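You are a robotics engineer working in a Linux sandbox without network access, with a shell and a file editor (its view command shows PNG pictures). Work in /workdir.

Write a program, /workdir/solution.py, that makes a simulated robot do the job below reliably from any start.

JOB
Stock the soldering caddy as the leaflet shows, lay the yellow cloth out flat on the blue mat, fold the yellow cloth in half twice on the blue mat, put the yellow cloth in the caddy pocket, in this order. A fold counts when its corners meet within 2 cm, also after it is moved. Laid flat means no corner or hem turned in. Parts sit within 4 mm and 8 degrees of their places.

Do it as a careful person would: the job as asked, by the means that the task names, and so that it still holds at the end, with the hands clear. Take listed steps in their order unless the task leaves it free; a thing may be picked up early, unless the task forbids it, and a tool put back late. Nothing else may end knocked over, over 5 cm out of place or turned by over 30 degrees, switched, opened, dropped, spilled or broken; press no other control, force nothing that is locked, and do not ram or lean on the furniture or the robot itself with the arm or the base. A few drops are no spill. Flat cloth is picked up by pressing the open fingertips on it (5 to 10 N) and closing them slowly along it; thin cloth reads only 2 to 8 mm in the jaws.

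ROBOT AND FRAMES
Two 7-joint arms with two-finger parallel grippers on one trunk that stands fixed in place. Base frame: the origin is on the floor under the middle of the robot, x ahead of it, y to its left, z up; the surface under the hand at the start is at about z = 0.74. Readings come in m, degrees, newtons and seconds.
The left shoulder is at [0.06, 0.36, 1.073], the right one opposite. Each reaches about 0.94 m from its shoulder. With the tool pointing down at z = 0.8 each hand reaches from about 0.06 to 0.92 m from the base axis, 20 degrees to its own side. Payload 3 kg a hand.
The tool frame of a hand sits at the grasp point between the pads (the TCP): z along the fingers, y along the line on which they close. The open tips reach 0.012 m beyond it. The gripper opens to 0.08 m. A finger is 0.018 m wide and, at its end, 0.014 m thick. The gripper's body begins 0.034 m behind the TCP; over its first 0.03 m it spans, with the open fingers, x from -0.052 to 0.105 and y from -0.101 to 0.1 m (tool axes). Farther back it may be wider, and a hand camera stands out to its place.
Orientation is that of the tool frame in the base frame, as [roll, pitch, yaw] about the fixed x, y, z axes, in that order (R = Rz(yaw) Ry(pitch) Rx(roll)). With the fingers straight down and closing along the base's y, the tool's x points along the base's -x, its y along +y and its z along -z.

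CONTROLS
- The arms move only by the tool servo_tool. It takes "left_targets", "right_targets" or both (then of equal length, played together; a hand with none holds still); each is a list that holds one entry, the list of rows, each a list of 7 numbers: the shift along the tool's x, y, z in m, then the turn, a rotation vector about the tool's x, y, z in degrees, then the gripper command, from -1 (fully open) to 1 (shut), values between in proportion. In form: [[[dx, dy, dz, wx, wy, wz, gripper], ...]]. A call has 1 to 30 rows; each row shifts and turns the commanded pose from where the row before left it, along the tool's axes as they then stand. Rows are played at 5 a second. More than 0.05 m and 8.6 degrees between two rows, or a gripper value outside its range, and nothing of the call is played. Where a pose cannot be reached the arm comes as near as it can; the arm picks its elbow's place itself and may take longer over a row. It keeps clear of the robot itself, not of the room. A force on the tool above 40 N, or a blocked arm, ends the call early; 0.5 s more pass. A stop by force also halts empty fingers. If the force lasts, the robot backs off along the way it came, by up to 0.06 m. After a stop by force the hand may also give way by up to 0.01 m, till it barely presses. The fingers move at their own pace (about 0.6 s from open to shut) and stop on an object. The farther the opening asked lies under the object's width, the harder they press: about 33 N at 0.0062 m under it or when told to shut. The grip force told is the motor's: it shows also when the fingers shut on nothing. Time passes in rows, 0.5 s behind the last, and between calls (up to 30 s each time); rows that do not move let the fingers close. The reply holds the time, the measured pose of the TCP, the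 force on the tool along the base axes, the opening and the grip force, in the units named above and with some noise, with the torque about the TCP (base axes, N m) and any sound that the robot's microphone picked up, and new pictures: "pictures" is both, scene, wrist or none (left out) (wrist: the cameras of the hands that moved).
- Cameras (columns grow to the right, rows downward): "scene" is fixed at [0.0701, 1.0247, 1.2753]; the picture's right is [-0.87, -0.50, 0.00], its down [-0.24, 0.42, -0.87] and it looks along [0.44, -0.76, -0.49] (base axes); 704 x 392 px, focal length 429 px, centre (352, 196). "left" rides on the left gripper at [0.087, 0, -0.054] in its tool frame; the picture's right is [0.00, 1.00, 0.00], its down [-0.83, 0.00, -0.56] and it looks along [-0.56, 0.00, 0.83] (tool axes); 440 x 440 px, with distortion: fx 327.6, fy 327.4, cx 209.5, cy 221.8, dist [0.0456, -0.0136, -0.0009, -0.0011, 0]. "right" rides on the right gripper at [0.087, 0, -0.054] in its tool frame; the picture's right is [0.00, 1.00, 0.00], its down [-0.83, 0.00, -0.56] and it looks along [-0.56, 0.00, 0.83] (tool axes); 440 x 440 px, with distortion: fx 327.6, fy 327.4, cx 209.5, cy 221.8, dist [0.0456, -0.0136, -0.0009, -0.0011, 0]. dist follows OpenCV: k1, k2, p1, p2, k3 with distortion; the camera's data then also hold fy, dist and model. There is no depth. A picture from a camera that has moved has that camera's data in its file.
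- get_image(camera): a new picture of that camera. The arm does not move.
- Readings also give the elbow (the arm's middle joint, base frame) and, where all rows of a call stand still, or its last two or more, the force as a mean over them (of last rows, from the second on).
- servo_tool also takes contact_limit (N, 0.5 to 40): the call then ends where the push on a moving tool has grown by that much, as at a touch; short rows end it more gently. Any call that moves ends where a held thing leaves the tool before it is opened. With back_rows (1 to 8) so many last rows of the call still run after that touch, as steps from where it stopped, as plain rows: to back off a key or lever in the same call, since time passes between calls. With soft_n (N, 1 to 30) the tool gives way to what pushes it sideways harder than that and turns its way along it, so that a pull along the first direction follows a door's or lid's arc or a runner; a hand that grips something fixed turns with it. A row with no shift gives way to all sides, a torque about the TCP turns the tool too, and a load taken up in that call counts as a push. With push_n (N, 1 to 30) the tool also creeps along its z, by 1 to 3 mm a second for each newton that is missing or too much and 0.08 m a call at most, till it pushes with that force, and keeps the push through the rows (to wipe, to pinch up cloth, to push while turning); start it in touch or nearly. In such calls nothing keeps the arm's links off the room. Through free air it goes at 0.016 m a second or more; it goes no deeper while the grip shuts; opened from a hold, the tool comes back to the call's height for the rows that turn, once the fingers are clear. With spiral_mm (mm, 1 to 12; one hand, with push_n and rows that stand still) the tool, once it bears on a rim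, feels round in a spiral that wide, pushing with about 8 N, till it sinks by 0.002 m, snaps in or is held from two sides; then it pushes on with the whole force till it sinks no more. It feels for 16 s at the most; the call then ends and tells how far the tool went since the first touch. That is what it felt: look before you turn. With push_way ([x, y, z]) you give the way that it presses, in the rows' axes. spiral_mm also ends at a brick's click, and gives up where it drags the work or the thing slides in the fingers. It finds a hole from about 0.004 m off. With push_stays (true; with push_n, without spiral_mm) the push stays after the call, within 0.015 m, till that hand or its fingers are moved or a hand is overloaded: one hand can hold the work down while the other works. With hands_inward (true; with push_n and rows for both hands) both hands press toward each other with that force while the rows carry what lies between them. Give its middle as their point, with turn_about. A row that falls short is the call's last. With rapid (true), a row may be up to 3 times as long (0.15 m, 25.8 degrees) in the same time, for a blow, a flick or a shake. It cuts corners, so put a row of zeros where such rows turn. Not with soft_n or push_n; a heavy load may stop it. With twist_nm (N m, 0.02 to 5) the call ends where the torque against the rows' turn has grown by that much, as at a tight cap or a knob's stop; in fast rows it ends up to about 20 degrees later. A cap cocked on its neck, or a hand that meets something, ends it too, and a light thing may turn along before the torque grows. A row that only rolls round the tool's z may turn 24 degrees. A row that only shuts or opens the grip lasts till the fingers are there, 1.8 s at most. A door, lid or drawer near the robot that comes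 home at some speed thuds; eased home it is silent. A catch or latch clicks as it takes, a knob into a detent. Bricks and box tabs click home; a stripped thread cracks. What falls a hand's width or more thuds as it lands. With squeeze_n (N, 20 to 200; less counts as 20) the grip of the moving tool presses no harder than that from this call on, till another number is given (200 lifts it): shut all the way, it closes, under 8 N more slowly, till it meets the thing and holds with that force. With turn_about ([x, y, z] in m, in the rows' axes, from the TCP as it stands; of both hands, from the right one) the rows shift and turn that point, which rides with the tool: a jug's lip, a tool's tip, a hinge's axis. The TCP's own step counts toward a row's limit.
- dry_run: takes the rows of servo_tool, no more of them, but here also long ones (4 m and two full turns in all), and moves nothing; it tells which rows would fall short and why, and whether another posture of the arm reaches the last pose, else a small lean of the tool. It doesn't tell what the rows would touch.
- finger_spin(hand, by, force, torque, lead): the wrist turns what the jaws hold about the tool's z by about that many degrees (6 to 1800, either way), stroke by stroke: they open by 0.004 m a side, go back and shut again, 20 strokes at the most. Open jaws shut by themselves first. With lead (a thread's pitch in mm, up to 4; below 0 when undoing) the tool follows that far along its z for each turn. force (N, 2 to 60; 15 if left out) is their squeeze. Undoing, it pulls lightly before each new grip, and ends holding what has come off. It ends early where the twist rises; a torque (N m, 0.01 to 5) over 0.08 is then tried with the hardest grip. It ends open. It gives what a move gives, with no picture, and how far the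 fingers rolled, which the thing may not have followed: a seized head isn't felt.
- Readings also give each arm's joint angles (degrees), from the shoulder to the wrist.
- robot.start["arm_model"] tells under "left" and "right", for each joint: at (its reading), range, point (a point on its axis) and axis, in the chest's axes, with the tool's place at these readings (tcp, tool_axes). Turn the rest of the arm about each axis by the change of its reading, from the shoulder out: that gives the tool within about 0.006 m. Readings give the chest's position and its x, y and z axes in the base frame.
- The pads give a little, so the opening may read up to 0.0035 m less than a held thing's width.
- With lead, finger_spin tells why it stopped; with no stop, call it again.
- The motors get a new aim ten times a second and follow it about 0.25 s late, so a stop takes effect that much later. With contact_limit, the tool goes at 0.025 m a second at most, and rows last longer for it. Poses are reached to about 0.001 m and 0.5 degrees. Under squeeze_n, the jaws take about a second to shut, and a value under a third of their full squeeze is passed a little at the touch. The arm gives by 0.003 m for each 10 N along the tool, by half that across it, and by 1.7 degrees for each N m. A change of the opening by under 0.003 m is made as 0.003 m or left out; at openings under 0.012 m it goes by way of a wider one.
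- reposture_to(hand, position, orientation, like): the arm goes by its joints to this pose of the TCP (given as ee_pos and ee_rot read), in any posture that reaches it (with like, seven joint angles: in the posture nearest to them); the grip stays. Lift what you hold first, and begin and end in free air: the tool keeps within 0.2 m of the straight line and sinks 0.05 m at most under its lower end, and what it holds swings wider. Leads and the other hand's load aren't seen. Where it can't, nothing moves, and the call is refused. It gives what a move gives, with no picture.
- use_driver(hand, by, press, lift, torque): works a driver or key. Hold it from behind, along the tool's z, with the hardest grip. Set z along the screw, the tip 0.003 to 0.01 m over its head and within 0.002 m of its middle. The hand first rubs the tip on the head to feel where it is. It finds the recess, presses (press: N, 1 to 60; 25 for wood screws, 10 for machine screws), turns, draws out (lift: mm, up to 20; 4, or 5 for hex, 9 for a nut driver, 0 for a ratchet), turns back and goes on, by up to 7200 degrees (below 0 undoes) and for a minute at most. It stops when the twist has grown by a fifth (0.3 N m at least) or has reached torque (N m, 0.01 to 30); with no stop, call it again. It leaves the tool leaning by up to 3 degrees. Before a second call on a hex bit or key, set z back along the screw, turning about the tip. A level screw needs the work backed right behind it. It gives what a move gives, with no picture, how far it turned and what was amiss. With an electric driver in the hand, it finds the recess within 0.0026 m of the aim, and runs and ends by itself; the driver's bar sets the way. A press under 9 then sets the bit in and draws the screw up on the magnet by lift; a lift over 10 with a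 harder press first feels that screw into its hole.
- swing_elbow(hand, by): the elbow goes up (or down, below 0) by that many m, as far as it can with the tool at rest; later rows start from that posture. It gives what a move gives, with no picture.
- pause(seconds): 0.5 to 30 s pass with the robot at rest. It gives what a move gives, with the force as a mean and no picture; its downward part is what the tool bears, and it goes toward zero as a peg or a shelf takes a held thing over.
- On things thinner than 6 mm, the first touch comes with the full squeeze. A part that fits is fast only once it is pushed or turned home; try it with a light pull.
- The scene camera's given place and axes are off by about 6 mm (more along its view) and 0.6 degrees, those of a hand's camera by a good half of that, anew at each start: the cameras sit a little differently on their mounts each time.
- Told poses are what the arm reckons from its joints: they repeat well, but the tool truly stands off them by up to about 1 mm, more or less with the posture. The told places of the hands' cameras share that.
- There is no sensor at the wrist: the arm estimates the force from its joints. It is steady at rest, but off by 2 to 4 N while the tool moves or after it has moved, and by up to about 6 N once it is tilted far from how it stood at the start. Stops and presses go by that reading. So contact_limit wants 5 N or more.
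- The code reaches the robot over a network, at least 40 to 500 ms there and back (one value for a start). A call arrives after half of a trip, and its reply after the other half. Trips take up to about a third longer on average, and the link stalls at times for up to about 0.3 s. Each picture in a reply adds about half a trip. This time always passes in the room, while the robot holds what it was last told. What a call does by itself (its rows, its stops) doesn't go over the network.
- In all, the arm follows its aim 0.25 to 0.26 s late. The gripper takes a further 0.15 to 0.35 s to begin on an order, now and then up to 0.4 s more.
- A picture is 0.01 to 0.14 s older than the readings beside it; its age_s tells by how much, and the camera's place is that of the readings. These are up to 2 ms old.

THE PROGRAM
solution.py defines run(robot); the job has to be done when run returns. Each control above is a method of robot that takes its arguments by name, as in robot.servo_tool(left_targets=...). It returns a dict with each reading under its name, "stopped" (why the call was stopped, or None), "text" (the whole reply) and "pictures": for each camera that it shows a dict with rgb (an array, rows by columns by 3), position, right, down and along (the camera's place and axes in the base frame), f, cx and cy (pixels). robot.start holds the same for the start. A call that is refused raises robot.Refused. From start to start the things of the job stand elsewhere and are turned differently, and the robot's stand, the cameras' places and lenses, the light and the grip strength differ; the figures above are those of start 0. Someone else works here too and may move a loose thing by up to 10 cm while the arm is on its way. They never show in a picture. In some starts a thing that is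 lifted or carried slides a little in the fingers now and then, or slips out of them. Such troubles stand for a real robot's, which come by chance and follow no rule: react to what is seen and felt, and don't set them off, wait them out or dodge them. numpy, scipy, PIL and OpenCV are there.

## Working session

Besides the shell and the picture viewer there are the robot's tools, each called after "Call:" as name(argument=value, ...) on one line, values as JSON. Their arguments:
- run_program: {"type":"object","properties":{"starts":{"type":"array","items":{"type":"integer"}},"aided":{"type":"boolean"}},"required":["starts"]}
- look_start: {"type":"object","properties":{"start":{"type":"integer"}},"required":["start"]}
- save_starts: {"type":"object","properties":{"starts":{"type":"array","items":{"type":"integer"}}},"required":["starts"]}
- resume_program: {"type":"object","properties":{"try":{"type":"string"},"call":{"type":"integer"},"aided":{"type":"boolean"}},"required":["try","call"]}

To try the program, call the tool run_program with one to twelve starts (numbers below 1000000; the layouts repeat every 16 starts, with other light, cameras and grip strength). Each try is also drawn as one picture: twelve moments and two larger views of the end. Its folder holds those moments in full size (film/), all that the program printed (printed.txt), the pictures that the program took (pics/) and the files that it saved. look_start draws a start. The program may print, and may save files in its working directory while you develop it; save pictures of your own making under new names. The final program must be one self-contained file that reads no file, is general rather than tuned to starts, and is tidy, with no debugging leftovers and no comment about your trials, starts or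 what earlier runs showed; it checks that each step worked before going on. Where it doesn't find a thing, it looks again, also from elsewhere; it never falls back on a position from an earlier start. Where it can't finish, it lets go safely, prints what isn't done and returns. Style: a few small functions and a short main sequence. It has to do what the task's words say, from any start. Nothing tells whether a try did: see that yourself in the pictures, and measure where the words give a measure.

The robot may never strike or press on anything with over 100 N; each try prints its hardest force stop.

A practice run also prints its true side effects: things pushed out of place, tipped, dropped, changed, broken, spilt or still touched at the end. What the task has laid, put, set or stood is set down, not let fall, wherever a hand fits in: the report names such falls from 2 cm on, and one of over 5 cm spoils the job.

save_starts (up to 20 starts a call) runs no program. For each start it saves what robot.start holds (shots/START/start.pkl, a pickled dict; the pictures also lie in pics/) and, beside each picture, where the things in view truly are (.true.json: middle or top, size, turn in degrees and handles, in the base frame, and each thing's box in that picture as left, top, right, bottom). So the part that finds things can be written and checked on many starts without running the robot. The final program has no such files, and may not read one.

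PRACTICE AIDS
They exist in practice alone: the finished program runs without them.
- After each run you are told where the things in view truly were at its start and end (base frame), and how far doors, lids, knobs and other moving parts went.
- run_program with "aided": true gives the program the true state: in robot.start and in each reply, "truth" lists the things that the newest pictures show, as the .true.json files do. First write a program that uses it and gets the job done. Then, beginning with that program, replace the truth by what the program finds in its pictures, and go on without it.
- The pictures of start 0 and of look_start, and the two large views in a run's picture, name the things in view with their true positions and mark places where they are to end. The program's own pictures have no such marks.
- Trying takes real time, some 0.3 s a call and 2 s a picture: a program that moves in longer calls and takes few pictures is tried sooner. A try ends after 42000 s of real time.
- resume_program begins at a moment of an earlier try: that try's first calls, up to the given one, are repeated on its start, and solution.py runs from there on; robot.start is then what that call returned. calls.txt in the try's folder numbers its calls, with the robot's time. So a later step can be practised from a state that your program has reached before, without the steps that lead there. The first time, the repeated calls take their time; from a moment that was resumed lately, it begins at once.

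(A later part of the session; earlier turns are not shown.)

View /workdir/v/m.png

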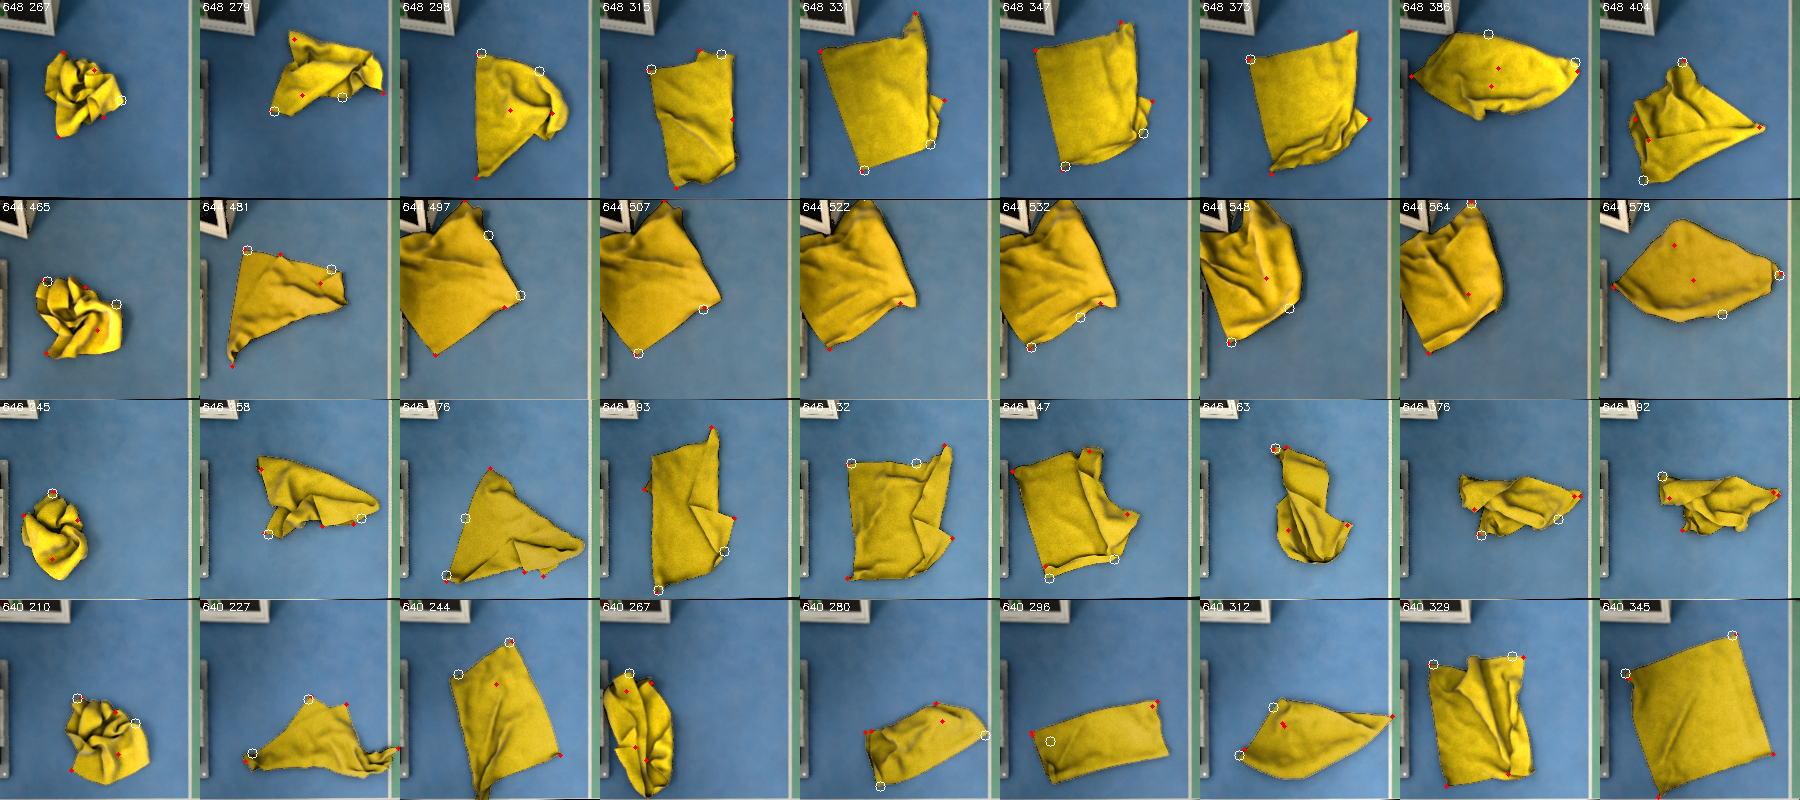

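```bash
cd /workdir; sed -n '437,474p' runs/039_start644/log.txt | cut -c1-280; echo; grep -n -B3 -A3 ENDED runs/039_start646/log.txt | cut -c1-200 | head -24; echo; grep -n -A12 "0.6 *\]\|plan" runs/039_start640/log.txt | grep -E "plan [0-9-]|pinched|tight|laid|STOP|ENDED|LAG|SHORT|unwind" | cut -c1-220 | sed -n 1,24p
```

```text
  unwind right [-20.7, -35.2, 32.2, 134.6, 18.8, 86.7, 2.4] [19.1, -28.8, 0.3, 135.2, 3.3, 83.2, 18.8]
state [[0.527, -0.11, 0.743], [0.511, -0.207, 0.741], [0.411, -0.234, 0.741], [0.356, -0.118, 0.751]] open 0.32 top 0.79 
  place [0.29, -0.1] 30.0 [0.011, 0.07, 0.067, 0.174, -0.001, 0.067, 0.327, 0.4, 0.215, -0.001, 0.002, 0.273, 0.201, 0.192, 0.021, 0.178, 0.281, 0.187, 0.218, 0.13, 0.153]
  place [0.245, -0.21] 48.0 [0.036, 0.158, 0.054, 0.054, 0.092, 0.054, 0.206, 0.037, 0.162, 0.098, 0.368, 0.04, 0.128, 0.199, 0.033, 0.109]
  place [0.27, -0.185] 43.0 [0.067, 0.191, 0.043, 0.04, 0.095, 0.043, 0.283, 0.195, 0.069, 0.048, 0.042, 0.216, 0.229, 0.069, 0.096, 0.116]
state [[0.527, -0.11, 0.743], [0.511, -0.207, 0.741], [0.411, -0.234, 0.741], [0.356, -0.118, 0.751]] open 0.32 top 0.79 
  flat? 0.309 [0.1791, 0.1804] [0.009, 0.003, 0.065, 0.014] 0.0468
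  plan 0.0001 right [[0.5225, -0.1184], [0.4705, -0.2787]] 0.0907
pinched Pinch 1 stretch [ 0.15 -0.1 ] t 1012.5 real 2598 | l [0.487, -0.1144, 0.7553] F [1.2, 0.3, 6.2] w 0.0043 | r [0.4352, -0.2704, 0.7562] F [2.5, -4.1, 5.4] w 0.0077
tightened 0.164 to 0.279 t 1023.7 real 2731 | l [0.5551, 0.0424, 1.0423] F [-0.7, -3.0, -0.9] w 0.0026 | r [0.6959, -0.1988, 1.0418] F [-0.1, 0.0, 0.8] w 0.0034
  laid flipped True
  unwind left [30.1, -33.5, -34.9, 154.0, -22.0, 56.8, -47.4] [28.9, -32.9, -33.6, 153.8, -21.0, 56.5, -48.0]
state [[0.327, -0.086, 0.745], [0.582, -0.195, 0.748], [0.518, -0.288, 0.745], [0.596, -0.113, 0.743]] open 0.47 top 0.773 
  flat? 0.445 [0.2284, 0.239] [0.006, 0.002, 0.011, 0.125] 0.0925
  plan 1.6636 left [[0.5944, -0.1194], [0.5496, -0.3132]] 0.1001
pinched Pinch 1 stretch [ 0.21 -0.01] t 1068.5 real 2999 | l [0.5583, -0.1161, 0.7543] F [-0.1, 2.2, 4.7] w 0.0029 | r [0.5161, -0.3015, 0.7554] F [1.0, 0.6, 5.3] w 0.0036
  STOP 1076.3 stopped in row 7 (left hand): the force on the tool changed by as much as was asked; the commanded pose now lies on the row's line, as far along as th
tightened 0.190 to 0.199 t 1076.3 real 3070 | l [0.5736, 0.0106, 1.0426] F [-0.2, -1.1, 0.2] w 0.0029 | r [0.6768, -0.1664, 1.0424] F [-0.8, 1.0, -1.4] w 0.0034
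  laid flipped True
  unwind left [38.6, -37.0, -42.7, 153.0, -28.0, 59.2, -42.7] [25.3, -31.9, -30.1, 154.1, -18.7, 55.6, -50.0]
state [[0.576, 0.066, 0.747], [0.71, -0.158, 0.744], [0.463, -0.251, 0.741], [0.352, -0.092, 0.742]] open 0.75 top 0.779 
  flat? 0.79 [0.2622, 0.2694] [0.025, 0.001, 0.004, 0.005] 0.0268
  plan 1.3154 right [[0.6283, -0.2128], [0.4894, -0.2881]] 0.0809
  STOP 1109.8 stopped in row 3 (left hand): the force on the tool passed its limit at 55 N (the readings are from after the stop); the commanded pose is now the mea
  PINCH FAILED
  unwind left [26.1, -32.2, -30.7, 153.9, -19.0, 56.0, -49.9] [26.0, -32.1, -30.8, 154.0, -19.1, 55.8, -50.0]
state [[0.576, 0.066, 0.747], [0.71, -0.158, 0.744], [0.463, -0.251, 0.741], [0.352, -0.092, 0.742]] open 0.75 top 0.779 
  flat? 0.789 [0.2609, 0.2705] [0.026, 0.002, 0.005, 0.005] 0.0236
  plan 0.6484 left [[0.3565, -0.0994], [0.4591, -0.2473]] 0.1004
pinched Pinch 1 stretch [ 0.06 -0.02] t 1138.8 real 3354 | l [0.3891, -0.0821, 0.7548] F [1.0, -0.9, 3.3] w 0.0024 | r [0.4927, -0.2357, 0.7557] F [-0.8, -1.3, 2.7] w 0.0036
  STOP 1145.7 stopped in row 6 (left hand): the force on the tool changed by as much as was asked; the commanded pose now lies on the row's line, as far along as th
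tightened 0.185 to 0.187 t 1145.7 real 3413 | l [0.5765, 0.0056, 1.0437] F [0.3, -2.8, 1.2] w 0.0024 | r [0.674, -0.1615, 1.0431] F [-1.5, 1.6, 0.2] w 0.0036
  laid flipped False
  unwind left [21.1, -30.0, -25.8, 153.6, -15.3, 55.1, -52.6] [25.3, -31.7, -29.8, 153.9, -18.4, 55.8, -50.1]
state [[0.587, 0.059, 0.741], [0.724, -0.16, 0.745], [0.472, -0.242, 0.747], [0.367, -0.078, 0.745]] open 0.75 top 0.778 
  flat? 0.765 [0.258, 0.2671] [0.011, 0.006, 0.001, 0.02] 0.0311
  sweep right [0.7216, -0.1587] False
  SHORT 1172.7 {'right': [0.0, 0.002, 0.002, 0.408, -0.023, -0.254]}

148-  plan -0.1118 left [[0.5014, -0.2673], [0.5367, -0.4824]] 0.0614
149-  STOP 452.5 stopped in row 16 (left hand): the held thing left the tool; the commanded pose is now the measured one
150-pinched Pinch 1 stretch [0.32 0.05] t 453.9 real 1406 | l [0.5364, -0.2803, 0.7546] F [-0.4, -0.8, -1.3] w 0.0029 | r [0.568, -0.4658, 0.7548] F [0.3, 1.1, 0.4] w 0.0044
151:  ENDED 456.3 2 18 0.0126
152-tightened 0.188 to 0.280 t 465.0 real 1530 | l [0.6134, -0.1756, 1.0426] F [-0.1, -6.8, -2.0] w 0.0029 | r [0.6649, -0.451, 1.0418] F [-1.3, 6.1, -0.8] w 0.0042
153-  laid flipped False
154-  unwind left [126.6, 18.6, -120.0, 136.5, 19.8, 54.4, -66.3] [11.0, -8.7, -2.4, 136.7, -0.3, 51.9, -51.4]
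--
165-  flat? 0.582 [0.3234, 0.1544] [0.004, 0.026, 0.003, 0.033] 0.0243
166-  plan 0.2032 left [[0.3708, -0.2453], [0.4618, -0.3968]] 0.0553
167-pinched Pinch 1 stretch [ 0.19 -0.02] t 557.6 real 1944 | l [0.4012, -0.2329, 0.7543] F [-7.2, -3.1, 4.9] w 0.008 | r [0.4772, -0.3636, 0.7554] F [-1.6, -0.8, 5.5] w 0.0061
168:  ENDED 560.6 4 19 0.0307
169-  LAG 560.6 2
170:  ENDED 561.6 1 16 0.006
171:  ENDED 562.7 1 15 0.032
172-  LAG 562.7 2
173:  ENDED 563.6 1 15 0.0228
174-  LAG 563.6 2
175:  ENDED 564.6 1 15 0.0215
176:  ENDED 565.6 1 14 0.042
177-  LAG 565.6 2
178:  ENDED 566.6 1 14 0.0227
179-  LAG 566.6 2
180:  ENDED 567.6 1 14 0.0248

28-  STOP 93.7 stopped in row 3 (left hand): the force on the tool changed by as much as was asked; the commanded pose now lies on the row's line, as far along as th
37-  STOP 117.5 stopped in row 3 (left hand): the force on the tool changed by as much as was asked; the commanded pose now lies on the row's line, as far along as th
46-  STOP 141.9 stopped in row 3 (left hand): the force on the tool changed by as much as was asked; the commanded pose now lies on the row's line, as far along as th
65-  STOP 183.8 stopped in row 3 (left hand): the force on the tool changed by as much as was asked; the commanded pose now lies on the row's line, as far along as th
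72-  SHORT 203.0 {'left': [-0.093, -0.297, -0.095, -2.165, -88.582, 10.597]}
73-  unwind left [-54.8, 45.2, 50.0, 95.4, -45.9, 118.8, -6.6] [10.7, 36.3, -30.2, 99.2, -15.4, 99.7, -33.6]
76-  STOP 213.9 stopped in row 3 (left hand): the force on the tool changed by as much as was asked; the commanded pose now lies on the row's line, as far along as th
80-  unwind left [-0.1, 0.1, -27.4, 140.8, -0.3, 39.0, -72.2] [-0.1, 0.2, -27.4, 140.7, -0.4, 39.2, -72.0]
86-  STOP 243.9 stopped in row 3 (left hand): the force on the tool changed by as much as was asked; the commanded pose now lies on the row's line, as far along as th
97-  STOP 282.1 stopped in row 3 (left hand): the force on the tool changed by as much as was asked; the commanded pose now lies on the row's line, as far along as th
107-  STOP 304.2 stopped in row 3 (left hand): the force on the tool changed by as much as was asked; the commanded pose now lies on the row's line, as far along as th
125:  plan 0.4404 left [[0.6325, -0.2386], [0.5756, -0.3721]] 0.0664
126-pinched Pinch 1 stretch [ 0.31 -0.01] t 346.7 real 1004 | l [0.5955, -0.2384, 0.755] F [1.0, 0.4, 4.0] w 0.0028 | r [0.5447, -0.354, 0.7567] F [2.1, -1.3, 5.7] w 0.004
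127:tightened 0.126 to 0.272 t 358.8 real 1108 | l [0.6609, -0.126, 1.0437] F [-0.6, -3.3, -0.1] w 0.0026 | r [0.7227, -0.3909, 1.044] F [-0.3, 1.6, 0.6] w 0.0036
128-  laid flipped True
129-  SHORT 373.3 {'left': [-0.003, -0.0, -0.002, -0.1, 0.173, 0.1]}
132:  plan 1.2763 right [[0.5061, -0.1799], [0.6313, -0.3087]] 0.0773
133-pinched Pinch 1 stretch [0.2  0.11] t 395.5 real 1315 | l [0.4722, -0.19, 0.7537] F [3.3, 2.1, 4.0] w 0.004 | r [0.6079, -0.3358, 0.7555] F [1.2, 1.5, 5.2] w 0.0028
134-  STOP 403.1 stopped in row 8 (right hand): the force on the tool changed by as much as was asked; the commanded pose now lies on the row's line, as far along as t
135-tightened 0.199 to 0.217 t 403.1 real 1398 | l [0.6674, -0.1489, 1.0439] F [-0.4, -2.5, -0.2] w 0.0036 | r [0.7173, -0.366, 1.0434] F [-0.4, 0.7, 2.9] w 0.0028
136-  laid flipped True
137-  unwind right [-43.0, -7.7, 49.2, 112.0, 6.6, 83.1, 4.2] [5.3, -5.1, 3.2, 112.3, 1.8, 82.3, 8.1]
140:  plan 1.6961 right [[0.6875, -0.1948], [0.7626, -0.3121]] 0.0783
141-  SHORT 432.0 {'left': [0.0, 0.003, -0.0, 0.113, -0.225, 0.012]}
```

```bash
cd /workdir; cat lg.sh; ./lg.sh 039 653 | cut -c1-210 | sed -n 1,70p
```

```text
#!/bin/bash
# lg.sh RUN START : compact log
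grep -v -E 'survey|  top |^   seated|^  seated|unwind|STOP .*changed by as much' runs/$1_start$2/log.txt | sed -E 's/ w \(np.*//; s/ real [0-9]+//; s/ true tilt/ tt/; s/ gone \[\]//; s/, /,/g' | cut -c1-${3:-150}
  caddy 0.7075
caddy [0.5341,0.2056,0.7719] 0.0845 [-0.0007,-0.0005,-0.0017,-0.0036,-0.0022,-0.0012]
right mount [0.0005,-0.0011,-0.0022,-0.0058,0.0049,-0.0054] 0.1604
  SHORT 69.3 {'right': [0.004,0.0,-0.003,0.199,0.102,0.6]}
SETUP 653 ([0.5341,0.2056,0.7719],[-0.0007,-0.0005,-0.0017,-0.0036,-0.0022,-0.0012],[0.0005,-0.0011,-0.0022,-0.0058,0.0049,-0.0054])
== swab box t 72.7
  plan swab box 5.17 114 153 pick [0.431,0.381,0.817,0.0,-0.0,43.743] 0.0106 put [0.612,0.175,0.821,0.0,-0.0,0.084] 0.0645 w [0.042,0.054]
   swab box again 0.77 moved [ 0.1 -0.1  0. ] at [0.431,0.38,0.788] tilt 0 err [-1.2,0.5,0.0] tt 0
  gripped 0.0420 t 86.9 | l [0.4311,0.3805,0.8171] F [-1.2,-0.5,-0.6] w 0.0411
  in hand 0.30 foot [0.4,0.0,-0.5] turn [0.1,1.7,-0.0] w 0.0414
   swab box held at [0.612,0.175,0.843] tilt 0 err [-0.6,1.1,-0.1] tt 1
  hole [0.1,0.3,0.0]
  down 0.0018 t 95.8 | l [0.6126,0.1749,0.8207] F [-1.1,1.2,3.0] w 0.0414
== cleaner bottle t 99.1
   cleaner bottle again 0.27 moved [-0.3  0.1  0. ] at [0.744,0.404,0.76] tilt 90 err [-1.3,0.2,-0.0] tt 90
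== mask bottle t 102.1
  plan mask bottle 5.21 411 200 pick [0.613,0.415,0.789,-0.0,0.0,45.0] 0.0550 put [0.654,0.541,0.779,-0.0,0.0,45.0] 0.0949 w [0.024,0.036]
   mask bottle again 0.79 moved [ 0.2 -0.1  0. ] at [0.613,0.415,0.786] tilt 0 err [-1.2,0.8,0.0] tt 0
  gripped 0.0240 t 120.7 | l [0.6123,0.4146,0.7889] F [-0.3,1.3,-0.4] w 0.0241
  in hand 0.50 foot [0.4,2.4,-0.3] turn [-0.2,-1.8,-0.0] w 0.0241
   mask bottle held at [0.654,0.541,0.827] tilt 0 err [-0.4,-0.1,-0.2] tt 1
  down 0.0023 t 128.1 | l [0.6533,0.5409,0.7783] F [-0.7,0.8,-0.1] w 0.0241
== cleaner bottle t 131.8
   cleaner bottle again 0.26 moved [ 0.1 -0.3  0. ] at [0.744,0.404,0.76] tilt 90 err [-1.3,-0.0,-0.0] tt 90
  plan cleaner bottle 4.94 38 215 pick [0.763,0.403,0.76,-0.456,-14.993,-1.744] 0.0090 put [0.463,0.543,0.76,-13.213,-7.101,-61.744] 0.0407 w [0.04,0.
   cleaner bottle again 0.55 moved [-0.8 -0.3  0. ] at [0.743,0.404,0.76] tilt 90 err [-2.0,-0.3,-0.0] tt 90
  gripped 0.0400 t 150.1 | l [0.7619,0.4033,0.7593] F [-0.9,1.3,0.8] w 0.0385
  in hand 0.08 foot [0.3,-0.6,0.5] turn [-0.0,-0.2,-0.0] w 0.0385
   cleaner bottle held at [0.454,0.561,0.811] tilt 90 err [-0.3,2.7,0.5] tt 89
  down 0.0014 t 160.0 | l [0.4624,0.543,0.7584] F [-0.3,1.2,1.3] w 0.0385
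== cleaner bottle t 163.7
  plan cleaner bottle 3.21 170 109 pick [0.454,0.561,0.76,26.425,14.203,118.256] 0.0072 put [0.454,0.561,0.786,-60.0,-0.033,90.032] 0.0959 w [0.04,0.0
   cleaner bottle again 0.57 moved [ 0.7 -2.1  0. ] at [0.454,0.558,0.76] tilt 90 err [-0.7,-0.6,-0.0] tt 90
  gripped 0.0400 t 182.7 | l [0.4544,0.5578,0.7598] F [0.4,0.5,0.3] w 0.0385
  in hand 0.87 foot [-0.8,-2.4,-4.2] turn [0.1,2.2,0.1] w 0.0385
   cleaner bottle held at [0.452,0.56,0.831] tilt 2 err [-1.3,0.1,-2.5] tt 0
  down 0.0007 t 191.6 | l [0.4551,0.5616,0.7879] F [-1.1,2.4,1.0] w 0.0385
== cleaner bottle t 195.2
  plan cleaner bottle 5.33 453 201 pick [0.454,0.561,0.806,0.0,-0.0,-90.0] 0.1030 put [0.612,0.237,0.819,0.0,-0.0,-89.916] 0.0310 w [0.04,0.052]
   cleaner bottle again 0.61 moved [0.6 2.4 0. ] gone ['braid box'] at [0.454,0.563,0.786] tilt 0 err [-1.9,0.9,0.0] tt 0
== cleaner bottle t 224.4
  plan cleaner bottle 5.33 456 201 pick [0.454,0.563,0.806,-0.0,-0.0,-90.0] 0.1050 put [0.612,0.237,0.819,0.0,-0.0,-89.916] 0.0310 w [0.04,0.052]
   cleaner bottle again 0.59 moved [-0.1  0.3  0. ] at [0.454,0.563,0.786] tilt 0 err [-1.8,1.1,0.0] tt 0
  gripped 0.0400 t 251.5 | l [0.4539,0.5627,0.806] F [0.3,0.5,0.7] w 0.0385
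  in hand 0.03 foot [0.7,1.5,0.1] turn [-0.0,1.0,-0.0] w 0.0385
   cleaner bottle held at [0.612,0.235,0.849] tilt 0 err [-0.2,0.4,0.1] tt 1
  hole [-0.1,-0.1,0.0]
  down 0.0024 t 260.8 | l [0.6122,0.237,0.8198] F [0.2,1.3,0.0] w 0.0385
== flux bottle t 263.9
  plan flux bottle 4.73 17 102 pick [0.684,0.24,0.793,-0.0,15.0,0.0] 0.0320 put [0.56,0.175,0.807,-3.904,14.483,15.084] 0.0072 w [0.028,0.04]
   flux bottle again 0.76 moved [ 0.1 -0.   0. ] at [0.684,0.24,0.78] tilt 0 err [-1.3,1.1,0.5] tt 0
  gripped 0.0280 t 277.9 | l [0.6836,0.2397,0.7934] F [-0.4,2.0,-1.1] w 0.0274
  in hand 0.31 foot [1.4,0.6,-0.1] turn [0.1,-0.1,0.0] w 0.0274
   flux bottle held at [0.561,0.174,0.845] tilt 0 err [-1.4,0.5,-0.3] tt 1
  hole [0.3,0.5,0.0]
  down 0.0019 t 284.3 | l [0.5605,0.1751,0.8068] F [-1.1,0.3,2.4] w 0.0274
== solder tube t 288.1
  plan solder tube 5.03 776 210 pick [0.419,0.436,0.809,-0.0,-0.0,0.0] 0.0618 put [0.56,0.237,0.823,-0.0,-0.0,0.084] 0.0210 w [0.02,0.032]
   solder tube again 0.59 moved [ 0.1 -0.5  0. ] at [0.419,0.436,0.779] tilt 0 err [-1.3,0.6,0.0] tt 0
  gripped 0.0200 t 298.6 | l [0.4189,0.4354,0.8096] F [-0.4,0.4,-0.1] w 0.02
  in hand 0.61 foot [0.5,0.0,-2.2] turn [0.1,1.7,-0.0] w 0.02
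   solder tube held at [0.559,0.238,0.843] tilt 0 err [-0.8,-0.0,1.2] tt 0
  hole [-0.1,-0.2,0.0]
  down 0.0024 t 305.4 | l [0.5606,0.2358,0.8233] F [-1.4,1.2,6.4] w 0.02
== braid box t 309.2
  plan braid box 5.33 92 21 pick [0.441,0.321,0.793,0.0,-0.0,0.684] 0.0354 put [0.512,0.175,0.797,0.0,-0.0,0.084] 0.0104 w [0.048,0.06]
   braid box again 0.68 moved [ 0.  -0.1 -1.7] at [0.441,0.321,0.774] tilt 1 err [-0.4,0.5,-1.7] tt 0
  gripped 0.0480 t 318.5 | l [0.4409,0.3206,0.7915] F [-0.9,-0.1,-1.0] w 0.0474
  STOP 320.1 stopped in row 4 (left hand): the held thing left the tool; the commanded pose is now the measured one
  in hand 0.09 foot [1.8,1.2,-4.1] turn [-0.0,-1.6,0.0] w 0.0218
```

```bash
cd /workdir; cat src/d_stock.py
```

```text
# ---------------------------------------------------------------- stocking: looking

MOUNT = np.array([0.004, 0.004, 0.004, 0.007, 0.007, 0.007])
RIGHT_REST = np.array([0.42, -0.66, 1.1]), tool(0)


def look_around(rig, caddy, yaws):
    """Pictures of the board and the mat round it from several sides."""
    rig.lift(["left"], CRUISE)
    middle, views = placed(np.array([0, 0.16, 0]), caddy)[:2], []
    for yaw in sorted(yaws, reverse=bool(split("left", *rig.pose("left"))[5] > -50)):
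        rig.go({"left": [(*camera_at(above(middle - toward(yaw) * 0.15, 0.4), yaw, 13), 0.08)]})
        rig.unwind("left")
        views.append(rig.view("left"))
    return views


def set_right_camera(rig, parts, caddy):
    """Sets the right camera's mount right by the caddy's holes."""
    rig.travel("left", above(caddy[0][:2] + [0, 0.3], 0.28), tool(-60))
    views = []
    for offset, height, yaw in (((-0.02, -0.2), 0.36, 80), ((0, -0.12), 0.18, 100), ((-0.12, -0.1), 0.28, 30)):
        rig.travel("right", *in_reach("right", above(caddy[0][:2] + offset, height), tool(yaw)))
        views.append(rig.view("right"))
    rig.mount["right"] = fit_caddy(views, parts, caddy, np.zeros(6), np.r_[0.0005, 0.0005, 0.0002, 0, 0, 0.002, MOUNT], (14, 8, 4, 2, 2))[1]
    log("right mount", rig.mount["right"], np.concatenate(fit_caddy.last[1]).std())  #DEV
    rig.travel("right", *RIGHT_REST)


def meet_bench(rig):
    """Finds the caddy, uses its holes to set the cameras' mounts right, and finds the parts."""
    parts = leaflet_parts()
    rig.lift(HANDS, 0.3)
    rig.travel("right", *RIGHT_REST)
    for place in ((0.4, 0.25, 1.17), (0.4, 0.05, 1.17), (0.4, 0.5, 1.17), (0.48, 0.25, 1.12), (0.3, 0.25, 1.2)):
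        rig.go({"left": [(*camera_at(np.array(place), 0, 18), 0.08)]})
        views = [rig.view("left")]
        caddy = find_caddy(views[0], parts)
        if caddy:
            break
    else:
        raise Unfinished("the caddy was not found")
    for yaw in SIDES[0]:
        rig.go({"left": [(above(caddy[0], 0.17), tool(yaw))]})
        views.append(rig.view("left"))
    views += look_around(rig, caddy, SIDES[0])
    caddy, rig.mount["left"] = fit_caddy(views[1:], parts, caddy, np.zeros(6), np.r_[0.01, 0.01, 0.0002, 0, 0, 0.05, MOUNT], (14, 8, 4, 2, 2))
    log("caddy", caddy[0], heading(caddy[1][:, 0]), rig.mount["left"])  #DEV
    views[0].aim(rig.mount["left"])
    bench = Bench(caddy, parts, views[-3:])
    survey(bench, [bench.note(view) for view in views][-3:])
    set_right_camera(rig, parts, caddy)
    return bench


def shows(view, part, others):
    """The share of the part's upper body that has its colour in a picture; nan if it can't be seen there."""
    spots = np.array([(x, y, part.shoulder - z) for x in (-0.004, 0.004) for y in (-0.004, 0.004) for z in (0.002, 0.008)])
    return np.mean(sample(likeness(view, part, others), view.pixels(placed(spots, part.pose)), np.nan))


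def survey(bench, views):
    """Checks the seated parts and finds the others."""
    for part in bench.parts:
        if part.seated:  #DEV
            q, sup = refine(views, [likeness(v, part, bench.parts) for v in views], part, part.pose, ANY_WAY, (6, 4, 3, 2))  #DEV
            log("  seated", part.name, np.array([shows(view, part, bench.parts) for view in views]).round(1), "%.2f" % sup, ((q[0] - part.pose[0]) * 1000).round(1), "%.1f" % angle_between(q[1], part.pose[1]))  #DEV
        part.seated = part.seated and sum(shows(view, part, bench.parts) < 0.4 for view in views) < 2
        part.pose, part.views = part.pose if part.seated else None, views
    loose = [part for part in bench.parts if not part.seated]
    for part in loose:
        locate(views, part, bench.parts, bench.caddy)
    for part in (part for part in loose if part.pose):
        likes = [likeness(view, part, bench.parts) for view in views]
        find_top(views if part.is_box else [], likes, part)
        part.pose, support = settle(views, likes, part, part.pose)
        part.seated = norm(part.pose[0] - bench.seat(part, 0)[0]) < 0.005 and part.tilt() < 8
        tell(part, "survey %.2f" % support)  #DEV


def look_again(rig, bench, part):
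    """Takes a close look at a part; tells whether it and its neighbours are still about where they were."""
    views, before = [bench.note(rig.view("left")), *part.views], part.pose
    likes = [likeness(view, part, bench.parts) for view in views]
    part.pose, support = refine(views[:1], likes, part, before, ON_THE_LEVEL, (10, 5, 3, 2))
    if part.views and norm(part.pose[0] - before[0]) < 0.004:
        part.pose = settle(views, likes, part, part.pose)[0]
    gone = [other.name for other in bench.parts if other.pose and not other.seated and shows(views[0], other, bench.parts) < 0.2]
    tell(part, "again %.2f moved %s gone %s" % (support, np.round((part.pose[0] - before[0]) * 1000, 1), gone))  #DEV
    find_top(views[:1], likes, part)
    return not gone and (support > 0.2 or np.isnan(shows(views[0], part, bench.parts)))


# ---------------------------------------------------------------- stocking: planning

SIDES = (70, -50, -170), (40, -30, -120), (10, -80, -160)
SLACK, TIGHT = 0.012, 0.005
CRUISE = 0.195


def ease(terrain, pose, opening):
    """How comfortably the left hand comes down to a pose; below 0 it can't."""
    (p, R), high = pose, (above(pose[0], CRUISE), pose[1])
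    reach = min(reach_left("left", *pose), reach_left("left", *high)) if R[2, 2] < -0.47 else -1
    folded = norm((p - 0.21 * R[:, 2] - SHOULDER["left"])[:2]) < 0.4
    room = terrain.room_for_hand(pose, opening) if reach > -0.052 * folded else 0
    if room < 0.0005 or not terrain.bench.under_shelf(high):
        return -9
    wrist = min(150 - abs(split("left", p, R)[5] - easy_yaw("left", p - 0.21 * R[:, 2])), 2 * (wrist_bend("left", *high) - 20))
    return -9 if wrist < 0 else 1 + 150 * min(room, 0.007) + 8 * min(reach, 0.03) + min(wrist, 50) / 200 - np.arccos(min(-R[2, 2], 1)) / 1.6


def grips_on(part, pose):
    """The tool poses that hold a part, each with the width held and a worth; a round part is gripped level."""
    p, R = pose
    if not part.is_box and R[2, 2] < 0.999:
        R = R @ turn(UP, heading(R[2]))
    depths = {min(depth, part.shoulder) for depth in (0.001, 0.009, 0.018, 0.03)}
    pitches = {side * pitch for side in (1, -1) for pitch in (0, 15, 30, 35, 40, 45, 60, 75, 90, 105, 120)}
    for spin, pitch, depth in itertools.product(range(0, 360, 90 if part.is_box else 15), pitches, depths):
        q, S = compose((p, R), (UP * (part.shoulder - depth), tool(spin, pitch)))
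        width = part.size[0 if spin % 180 else 1]
        if S[2, 2] < -0.47 and abs(S[2, 1]) < 0.3:
            lowest = p[2] - part.depth(R) + 0.004 + tip_depth(S, width + SLACK)
            for rise in (0, 0.0045)[:1 + (q[2] < lowest)]:
                yield (np.r_[q[:2], max(q[2], lowest + rise)], S), width, 0.3 * (depth > 0.005) - 5 * depth - abs(S[2, 1]) - 100 * rise


def picks(bench, part, others):
    """The grips that the hand can get to between other solids, the best first: worth, tool pose, width held and opening."""
    found, terrain = [], Terrain(bench, others + [0.88 * solid + 0.12 * part.pose[0] for solid in part.at()])
    for pose, width, worth in grips_on(part, part.pose):
        for slack, loss in ((SLACK, 0), (TIGHT, 0.6)):
            comfort = ease(terrain, pose, width + slack)
            if comfort > 0:
                found.append((worth + comfort - loss, pose, width, width + slack))
                break
    return sorted(found, key=lambda pick: -pick[0])


def boxed_in(bench, part):
    """Whether a part would be much harder to get at once those before it are seated."""
    earlier = bench.parts[:bench.parts.index(part)]
    seated = [solid for other in earlier for solid in other.at(bench.seat(other, 90))]
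    now, then = (max([0] + [pick[0] for pick in picks(bench, part, others)])
                 for others in (bench.solids([part]), bench.solids(earlier + [part]) + seated))
    return then < min(1.6, now - 0.3)


def free_spots(bench, terrain, to_stay=False):
    """Two places on the mat beside the board with room round them; what is to stay there keeps off the handiest one."""
    spots = placed(np.mgrid[-0.1:0.13:0.02, 0.275:0.43:0.02, -0.018:-0.017].reshape(3, -1).T, bench.caddy)
    radii = norm(spots[:, :2] - SHOULDER["left"][:2])
    worths = np.minimum(terrain.room(spots), 0.07 if to_stay else 0.11) - 0.2 * abs(radii - (0.62 if to_stay else 0.44))
    best = spots[np.argmax(worths)]
    return [best, spots[np.argmax(worths - (norm(spots - best) < 0.07))]]


def can_be_raised(terrain, part, pose, uprights):
    """Whether a part that lies in this pose could be stood up in one go."""
    grips = ((hand, compose(inverse(pose), hand), width) for hand, width, _ in grips_on(part, pose))
    return any(grip[1][2, 2] < -0.47 and ease(terrain, hand, width + SLACK) > 1
               and any(ease(terrain, compose(goal, grip), width + TIGHT) > 1 for goal in uprights) for hand, grip, width in grips)


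def goals_for(bench, terrain, part, seat):
    """Where to take a part next, as lists of poses, the best list first: into its hole, upright on the mat, or lying there."""
    if seat and part.tilt() < 6:
        yield [bench.seat(part, yaw) for yaw in ((90, 270) if part.is_box else range(0, 360, 15))]
    turns = [turn(UP, yaw) for yaw in range(0, 360, 30)]
    for to_stay in [True] * (not seat) + [False]:
        uprights = [(above(spot, part.size[2] / 2), R) for spot in free_spots(bench, terrain, to_stay) for R in turns]
        yield uprights
    lying = at_rest(part, part.pose)[1] if 45 < part.tilt() < 135 else turn([1, 0, 0], 90)
    poses = [(above(p, part.depth(lying)), R @ lying) for p, R in uprights]
    yield [(p, R) for p, R in poses if (norm(p - part.pose[0]) > 0.04 or angle_between(R, lying) > 45) and can_be_raised(terrain, part, (p, R), uprights)]


def path_between(start, end):
    """Straight up, across at a safe height, and straight down."""
    return [(above(start[0], max(CRUISE, start[0][2] - MAT)), start[1]), (above(end[0], CRUISE), end[1]), end]


def plan_shift(rig, bench, part, seat):
    """The best grip (in the part's axes), the width held, the opening and the part's goal; None if there is no way."""
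    choices, terrain = picks(bench, part, bench.solids([part])), Terrain(bench, bench.solids([part]))
    for goals in goals_for(bench, terrain, part, seat):
        plans = []
        for worth, pose, width, opening in choices:
            grip = compose(inverse(part.pose), pose)
            for goal in goals * (len(plans) < 200):
                end = compose(goal, grip)
                comfort = ease(terrain, end, width + TIGHT) - angle_between(pose[1], end[1]) / 900
                plans += [(worth + comfort, pose, end, (grip, width, opening, goal))] * bool(comfort > 0)
        plans.sort(key=lambda plan: -plan[0])
        for worth, pose, end, plan in [plans[i] for i in (0, 1, 3, 7, 15, 30, 60, 120) if i < len(plans)]:
            ways = {"left": path_between(rig.pose("left"), pose) + path_between(pose, end)}
            high = [row[:2] for row in rig.tracks(ways, 0.24)["left"][3:] if row[0][2] > MAT + CRUISE - 0.001]
            if all(terrain.room_for_hand(row, 0.08) > 0.004 and bench.under_shelf(row) for row in high) and rig.can_reach(ways):
                log("  plan", part.name, "%.2f" % worth, len(choices), len(plans), "pick", split("left", *pose).round(3), "%.4f" % terrain.room_for_hand(pose, plan[2]), "put", split("left", *end).round(3), "%.4f" % terrain.room_for_hand(end, plan[1] + TIGHT), "w", np.array(plan[1:3]))  #DEV
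                return plan


# ---------------------------------------------------------------- stocking: moving a part

def come_above(rig, pose, opening):
    ways = path_between(rig.pose("left"), pose)[:2]
    arrived = rig.go({"left": [ways[0], (*ways[1], opening)]})
    rig.unwind("left")
    return arrived


def feel_down(rig, pose, last, opening):
    """Goes down to a pose, the last stretch by touch; tells how far above it the hand ended."""
    stopped = rig.move({"left": [(*raised(pose, last), opening)]}, 0.12)
    for attempt in range(3):
        if not (stopped or rig.is_at("left", *pose, 0.0035)):
            stopped = rig.move({"left": [(*pose, opening)]}, 0.05, contact_limit=7)
    return rig.pose("left")[0][2] - pose[0][2]


def release(rig, opening):
    """Opens the fingers a little and goes straight up."""
    pose = rig.pose("left")
    rig.play({"left": [(*pose, opening)] * 3})
    rig.move({"left": [raised(pose, 0.008), raised(pose, 0.03), (above(pose[0], CRUISE), None)]}, 0.15)


def holds(rig, width):
    return -0.005 < rig.width("left") - width < 0.002


def take(rig, part, grip, width, opening):
    """Grips the part; tells whether the hand holds it."""
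    pose, top = compose(part.pose, grip), np.vstack(part.at())[:, 2].max()
    rig.go({"left": [(above(pose[0], CRUISE - 0.02), pose[1], opening)]})
    if feel_down(rig, pose, top + 0.025 - pose[0][2], opening) < 0.003:
        rig.play({"left": [(*pose, 0)]}, squeeze_n=20)
        say(rig, "  gripped %.4f" % width, ["left"])  #DEV
        if holds(rig, width):
            part.views = []
            return True
    release(rig, opening)


def in_hand(rig, bench, part, grip):
    """Looks at the held part, which may have slid; gives the picture and the grip as it now is."""
    view, hand = bench.note(rig.view("left")), rig.pose("left")
    part.pose = before = compose(hand, inverse(grip))
    freedom = np.array([0.002, 0.001, 0.006, 0.005, 0.06, 0.01])
    pose, support = refine([view], [likeness(view, part, bench.parts)], part, before, freedom, (16, 10, 5, 3, 2), hand[1])
    slid = placed(-UP * part.size[2] / 2, pose) - placed(-UP * part.size[2] / 2, before)
    log("  in hand %.2f" % support, "foot", (slid * 1000).round(1), "turn", (np.degrees(Rotation.from_matrix(pose[1] @ before[1].T).as_rotvec()) @ hand[1]).round(1), "w", rig.width("left"))  #DEV
    if support > 0.25 and (norm(slid) > 0.0045 or angle_between(pose[1], before[1]) > 3.5):
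        part.pose = pose
    tell(part, "held")  #DEV
    return view, compose(inverse(part.pose), hand)


def hover(rig, bench, part, grip, goal):
    """Brings the held part just over its goal and looks at it there; gives the picture and the grip."""
    end = compose(goal, grip)
    if come_above(rig, end, 0):
        rig.go({"left": [raised(end, 0.05)]}, 0.15)
    return in_hand(rig, bench, part, grip)


def insert(rig, bench, part, grip, width, goal):
    """Puts the held part into its hole, and failing that back on the mat; tells whether it is seated."""
    for attempt in range(3):
        view, grip = hover(rig, bench, part, grip, goal)
        if not holds(rig, width):
            return False
        seen = fit_caddy([view], bench.parts, bench.caddy, rig.mount["left"], np.r_[0.001, 0.001, np.zeros(10)], (4, 2, 2))[0]
        log("  hole", ((seen[0] - bench.caddy[0]) * 1000).round(1))  #DEV
        end = compose((goal[0] + seen[0] - bench.caddy[0] - 0.002 * UP, goal[1]), grip)
        short = feel_down(rig, end, CADDY_TOP - HOLE_FLOOR + 0.008, 0)
        say(rig, "  down %.4f" % short, ["left"])  #DEV
        if 0.005 < short < 0.035:
            rig.play({"left": [(*rig.pose("left"), 0)] * 5}, push_n=8, spiral_mm=4, push_way=(-end[1][2]).tolist())
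            short = rig.pose("left")[0][2] - end[0][2]
            say(rig, "  spiral %.4f" % short, ["left"])  #DEV
        if short < 0.015 and holds(rig, width):
            release(rig, width + TIGHT)
            part.pose, part.seated = goal, True
            return True
    spot = free_spots(bench, Terrain(bench, bench.solids([part])))[0]
    set_down(rig, bench, part, grip, width, (above(spot, part.size[2] / 2), goal[1]))
    return False


def set_down(rig, bench, part, grip, width, goal):
    """Sets the held part down on the mat; tells whether that went as planned."""
    end = compose(goal, hover(rig, bench, part, grip, goal)[1])
    if not holds(rig, width):
        return False
    short = feel_down(rig, raised(end, -0.003), 0.028, 0)
    say(rig, "  down %.4f" % short, ["left"])  #DEV
    release(rig, width + SLACK)
    part.pose = goal
    return short < 0.009


def viewpoint(bench, part):
    """A pose from which the left camera has a close look at a part."""
    poses = [in_reach("left", above(part.pose[0][:2] - toward(-30) * back, CRUISE), tool(-30)) for back in (0.03, 0.07, 0.11, 0.2)]
    return next(filter(bench.under_shelf, poses), poses[-1])


def shift(rig, bench, part, seat):
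    """Takes a part one step on toward its hole, or out of the way; tells whether all went as planned, None if there is no way."""
    if part.tilt() > 6 and part.views:
        come_above(rig, viewpoint(bench, part), 0.08)
        if not look_again(rig, bench, part):
            return False
    plan = plan_shift(rig, bench, part, seat)
    if not plan:
        return None
    (grip, width, opening, goal), before = plan, part.pose
    if not (come_above(rig, compose(before, grip), 0.08) and look_again(rig, bench, part)):
        return False
    if norm(part.pose[0] - before[0]) > 0.004 or angle_between(part.pose[1], before[1]) > 8:
        return True
    put = insert if norm(goal[0] - bench.seat(part, 0)[0]) < 0.001 else set_down
    return bool(take(rig, part, grip, width, opening) and put(rig, bench, part, grip, width, goal))


def advance(rig, bench, aside):
    """Takes the next part of the leaflet a step on, after moving aside what is in its way or would be boxed in."""
    loose = [part for part in bench.parts if not part.seated]
    if not (loose and loose[0].pose):
        return False
    others = [part for part in loose[1:] if part.pose and part not in aside]
    early = [part for part in others if part.tilt() > 45 and boxed_in(bench, part)]
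    for part in early + loose[:1] + sorted(others, key=lambda other: norm(other.pose[0] - loose[0].pose[0])):
        say(rig, "== %s" % part.name, [])  #DEV
        done = shift(rig, bench, part, part is loose[0])
        if done is not None:
            aside += [part] * (not part.views)
            return done


def stock(rig, bench):
    """Seats the parts in the leaflet's order, looking them all over whenever something is amiss and at the end."""
    sides, aside = itertools.cycle(SIDES), []
    for step in range(32):
        if not advance(rig, bench, aside):
            survey(bench, [bench.note(view) for view in look_around(rig, bench.caddy, next(sides))])
            if all(part.seated for part in bench.parts):
                return
    raise Unfinished("not in the caddy: " + ", ".join(part.name for part in bench.parts if not part.seated))
```

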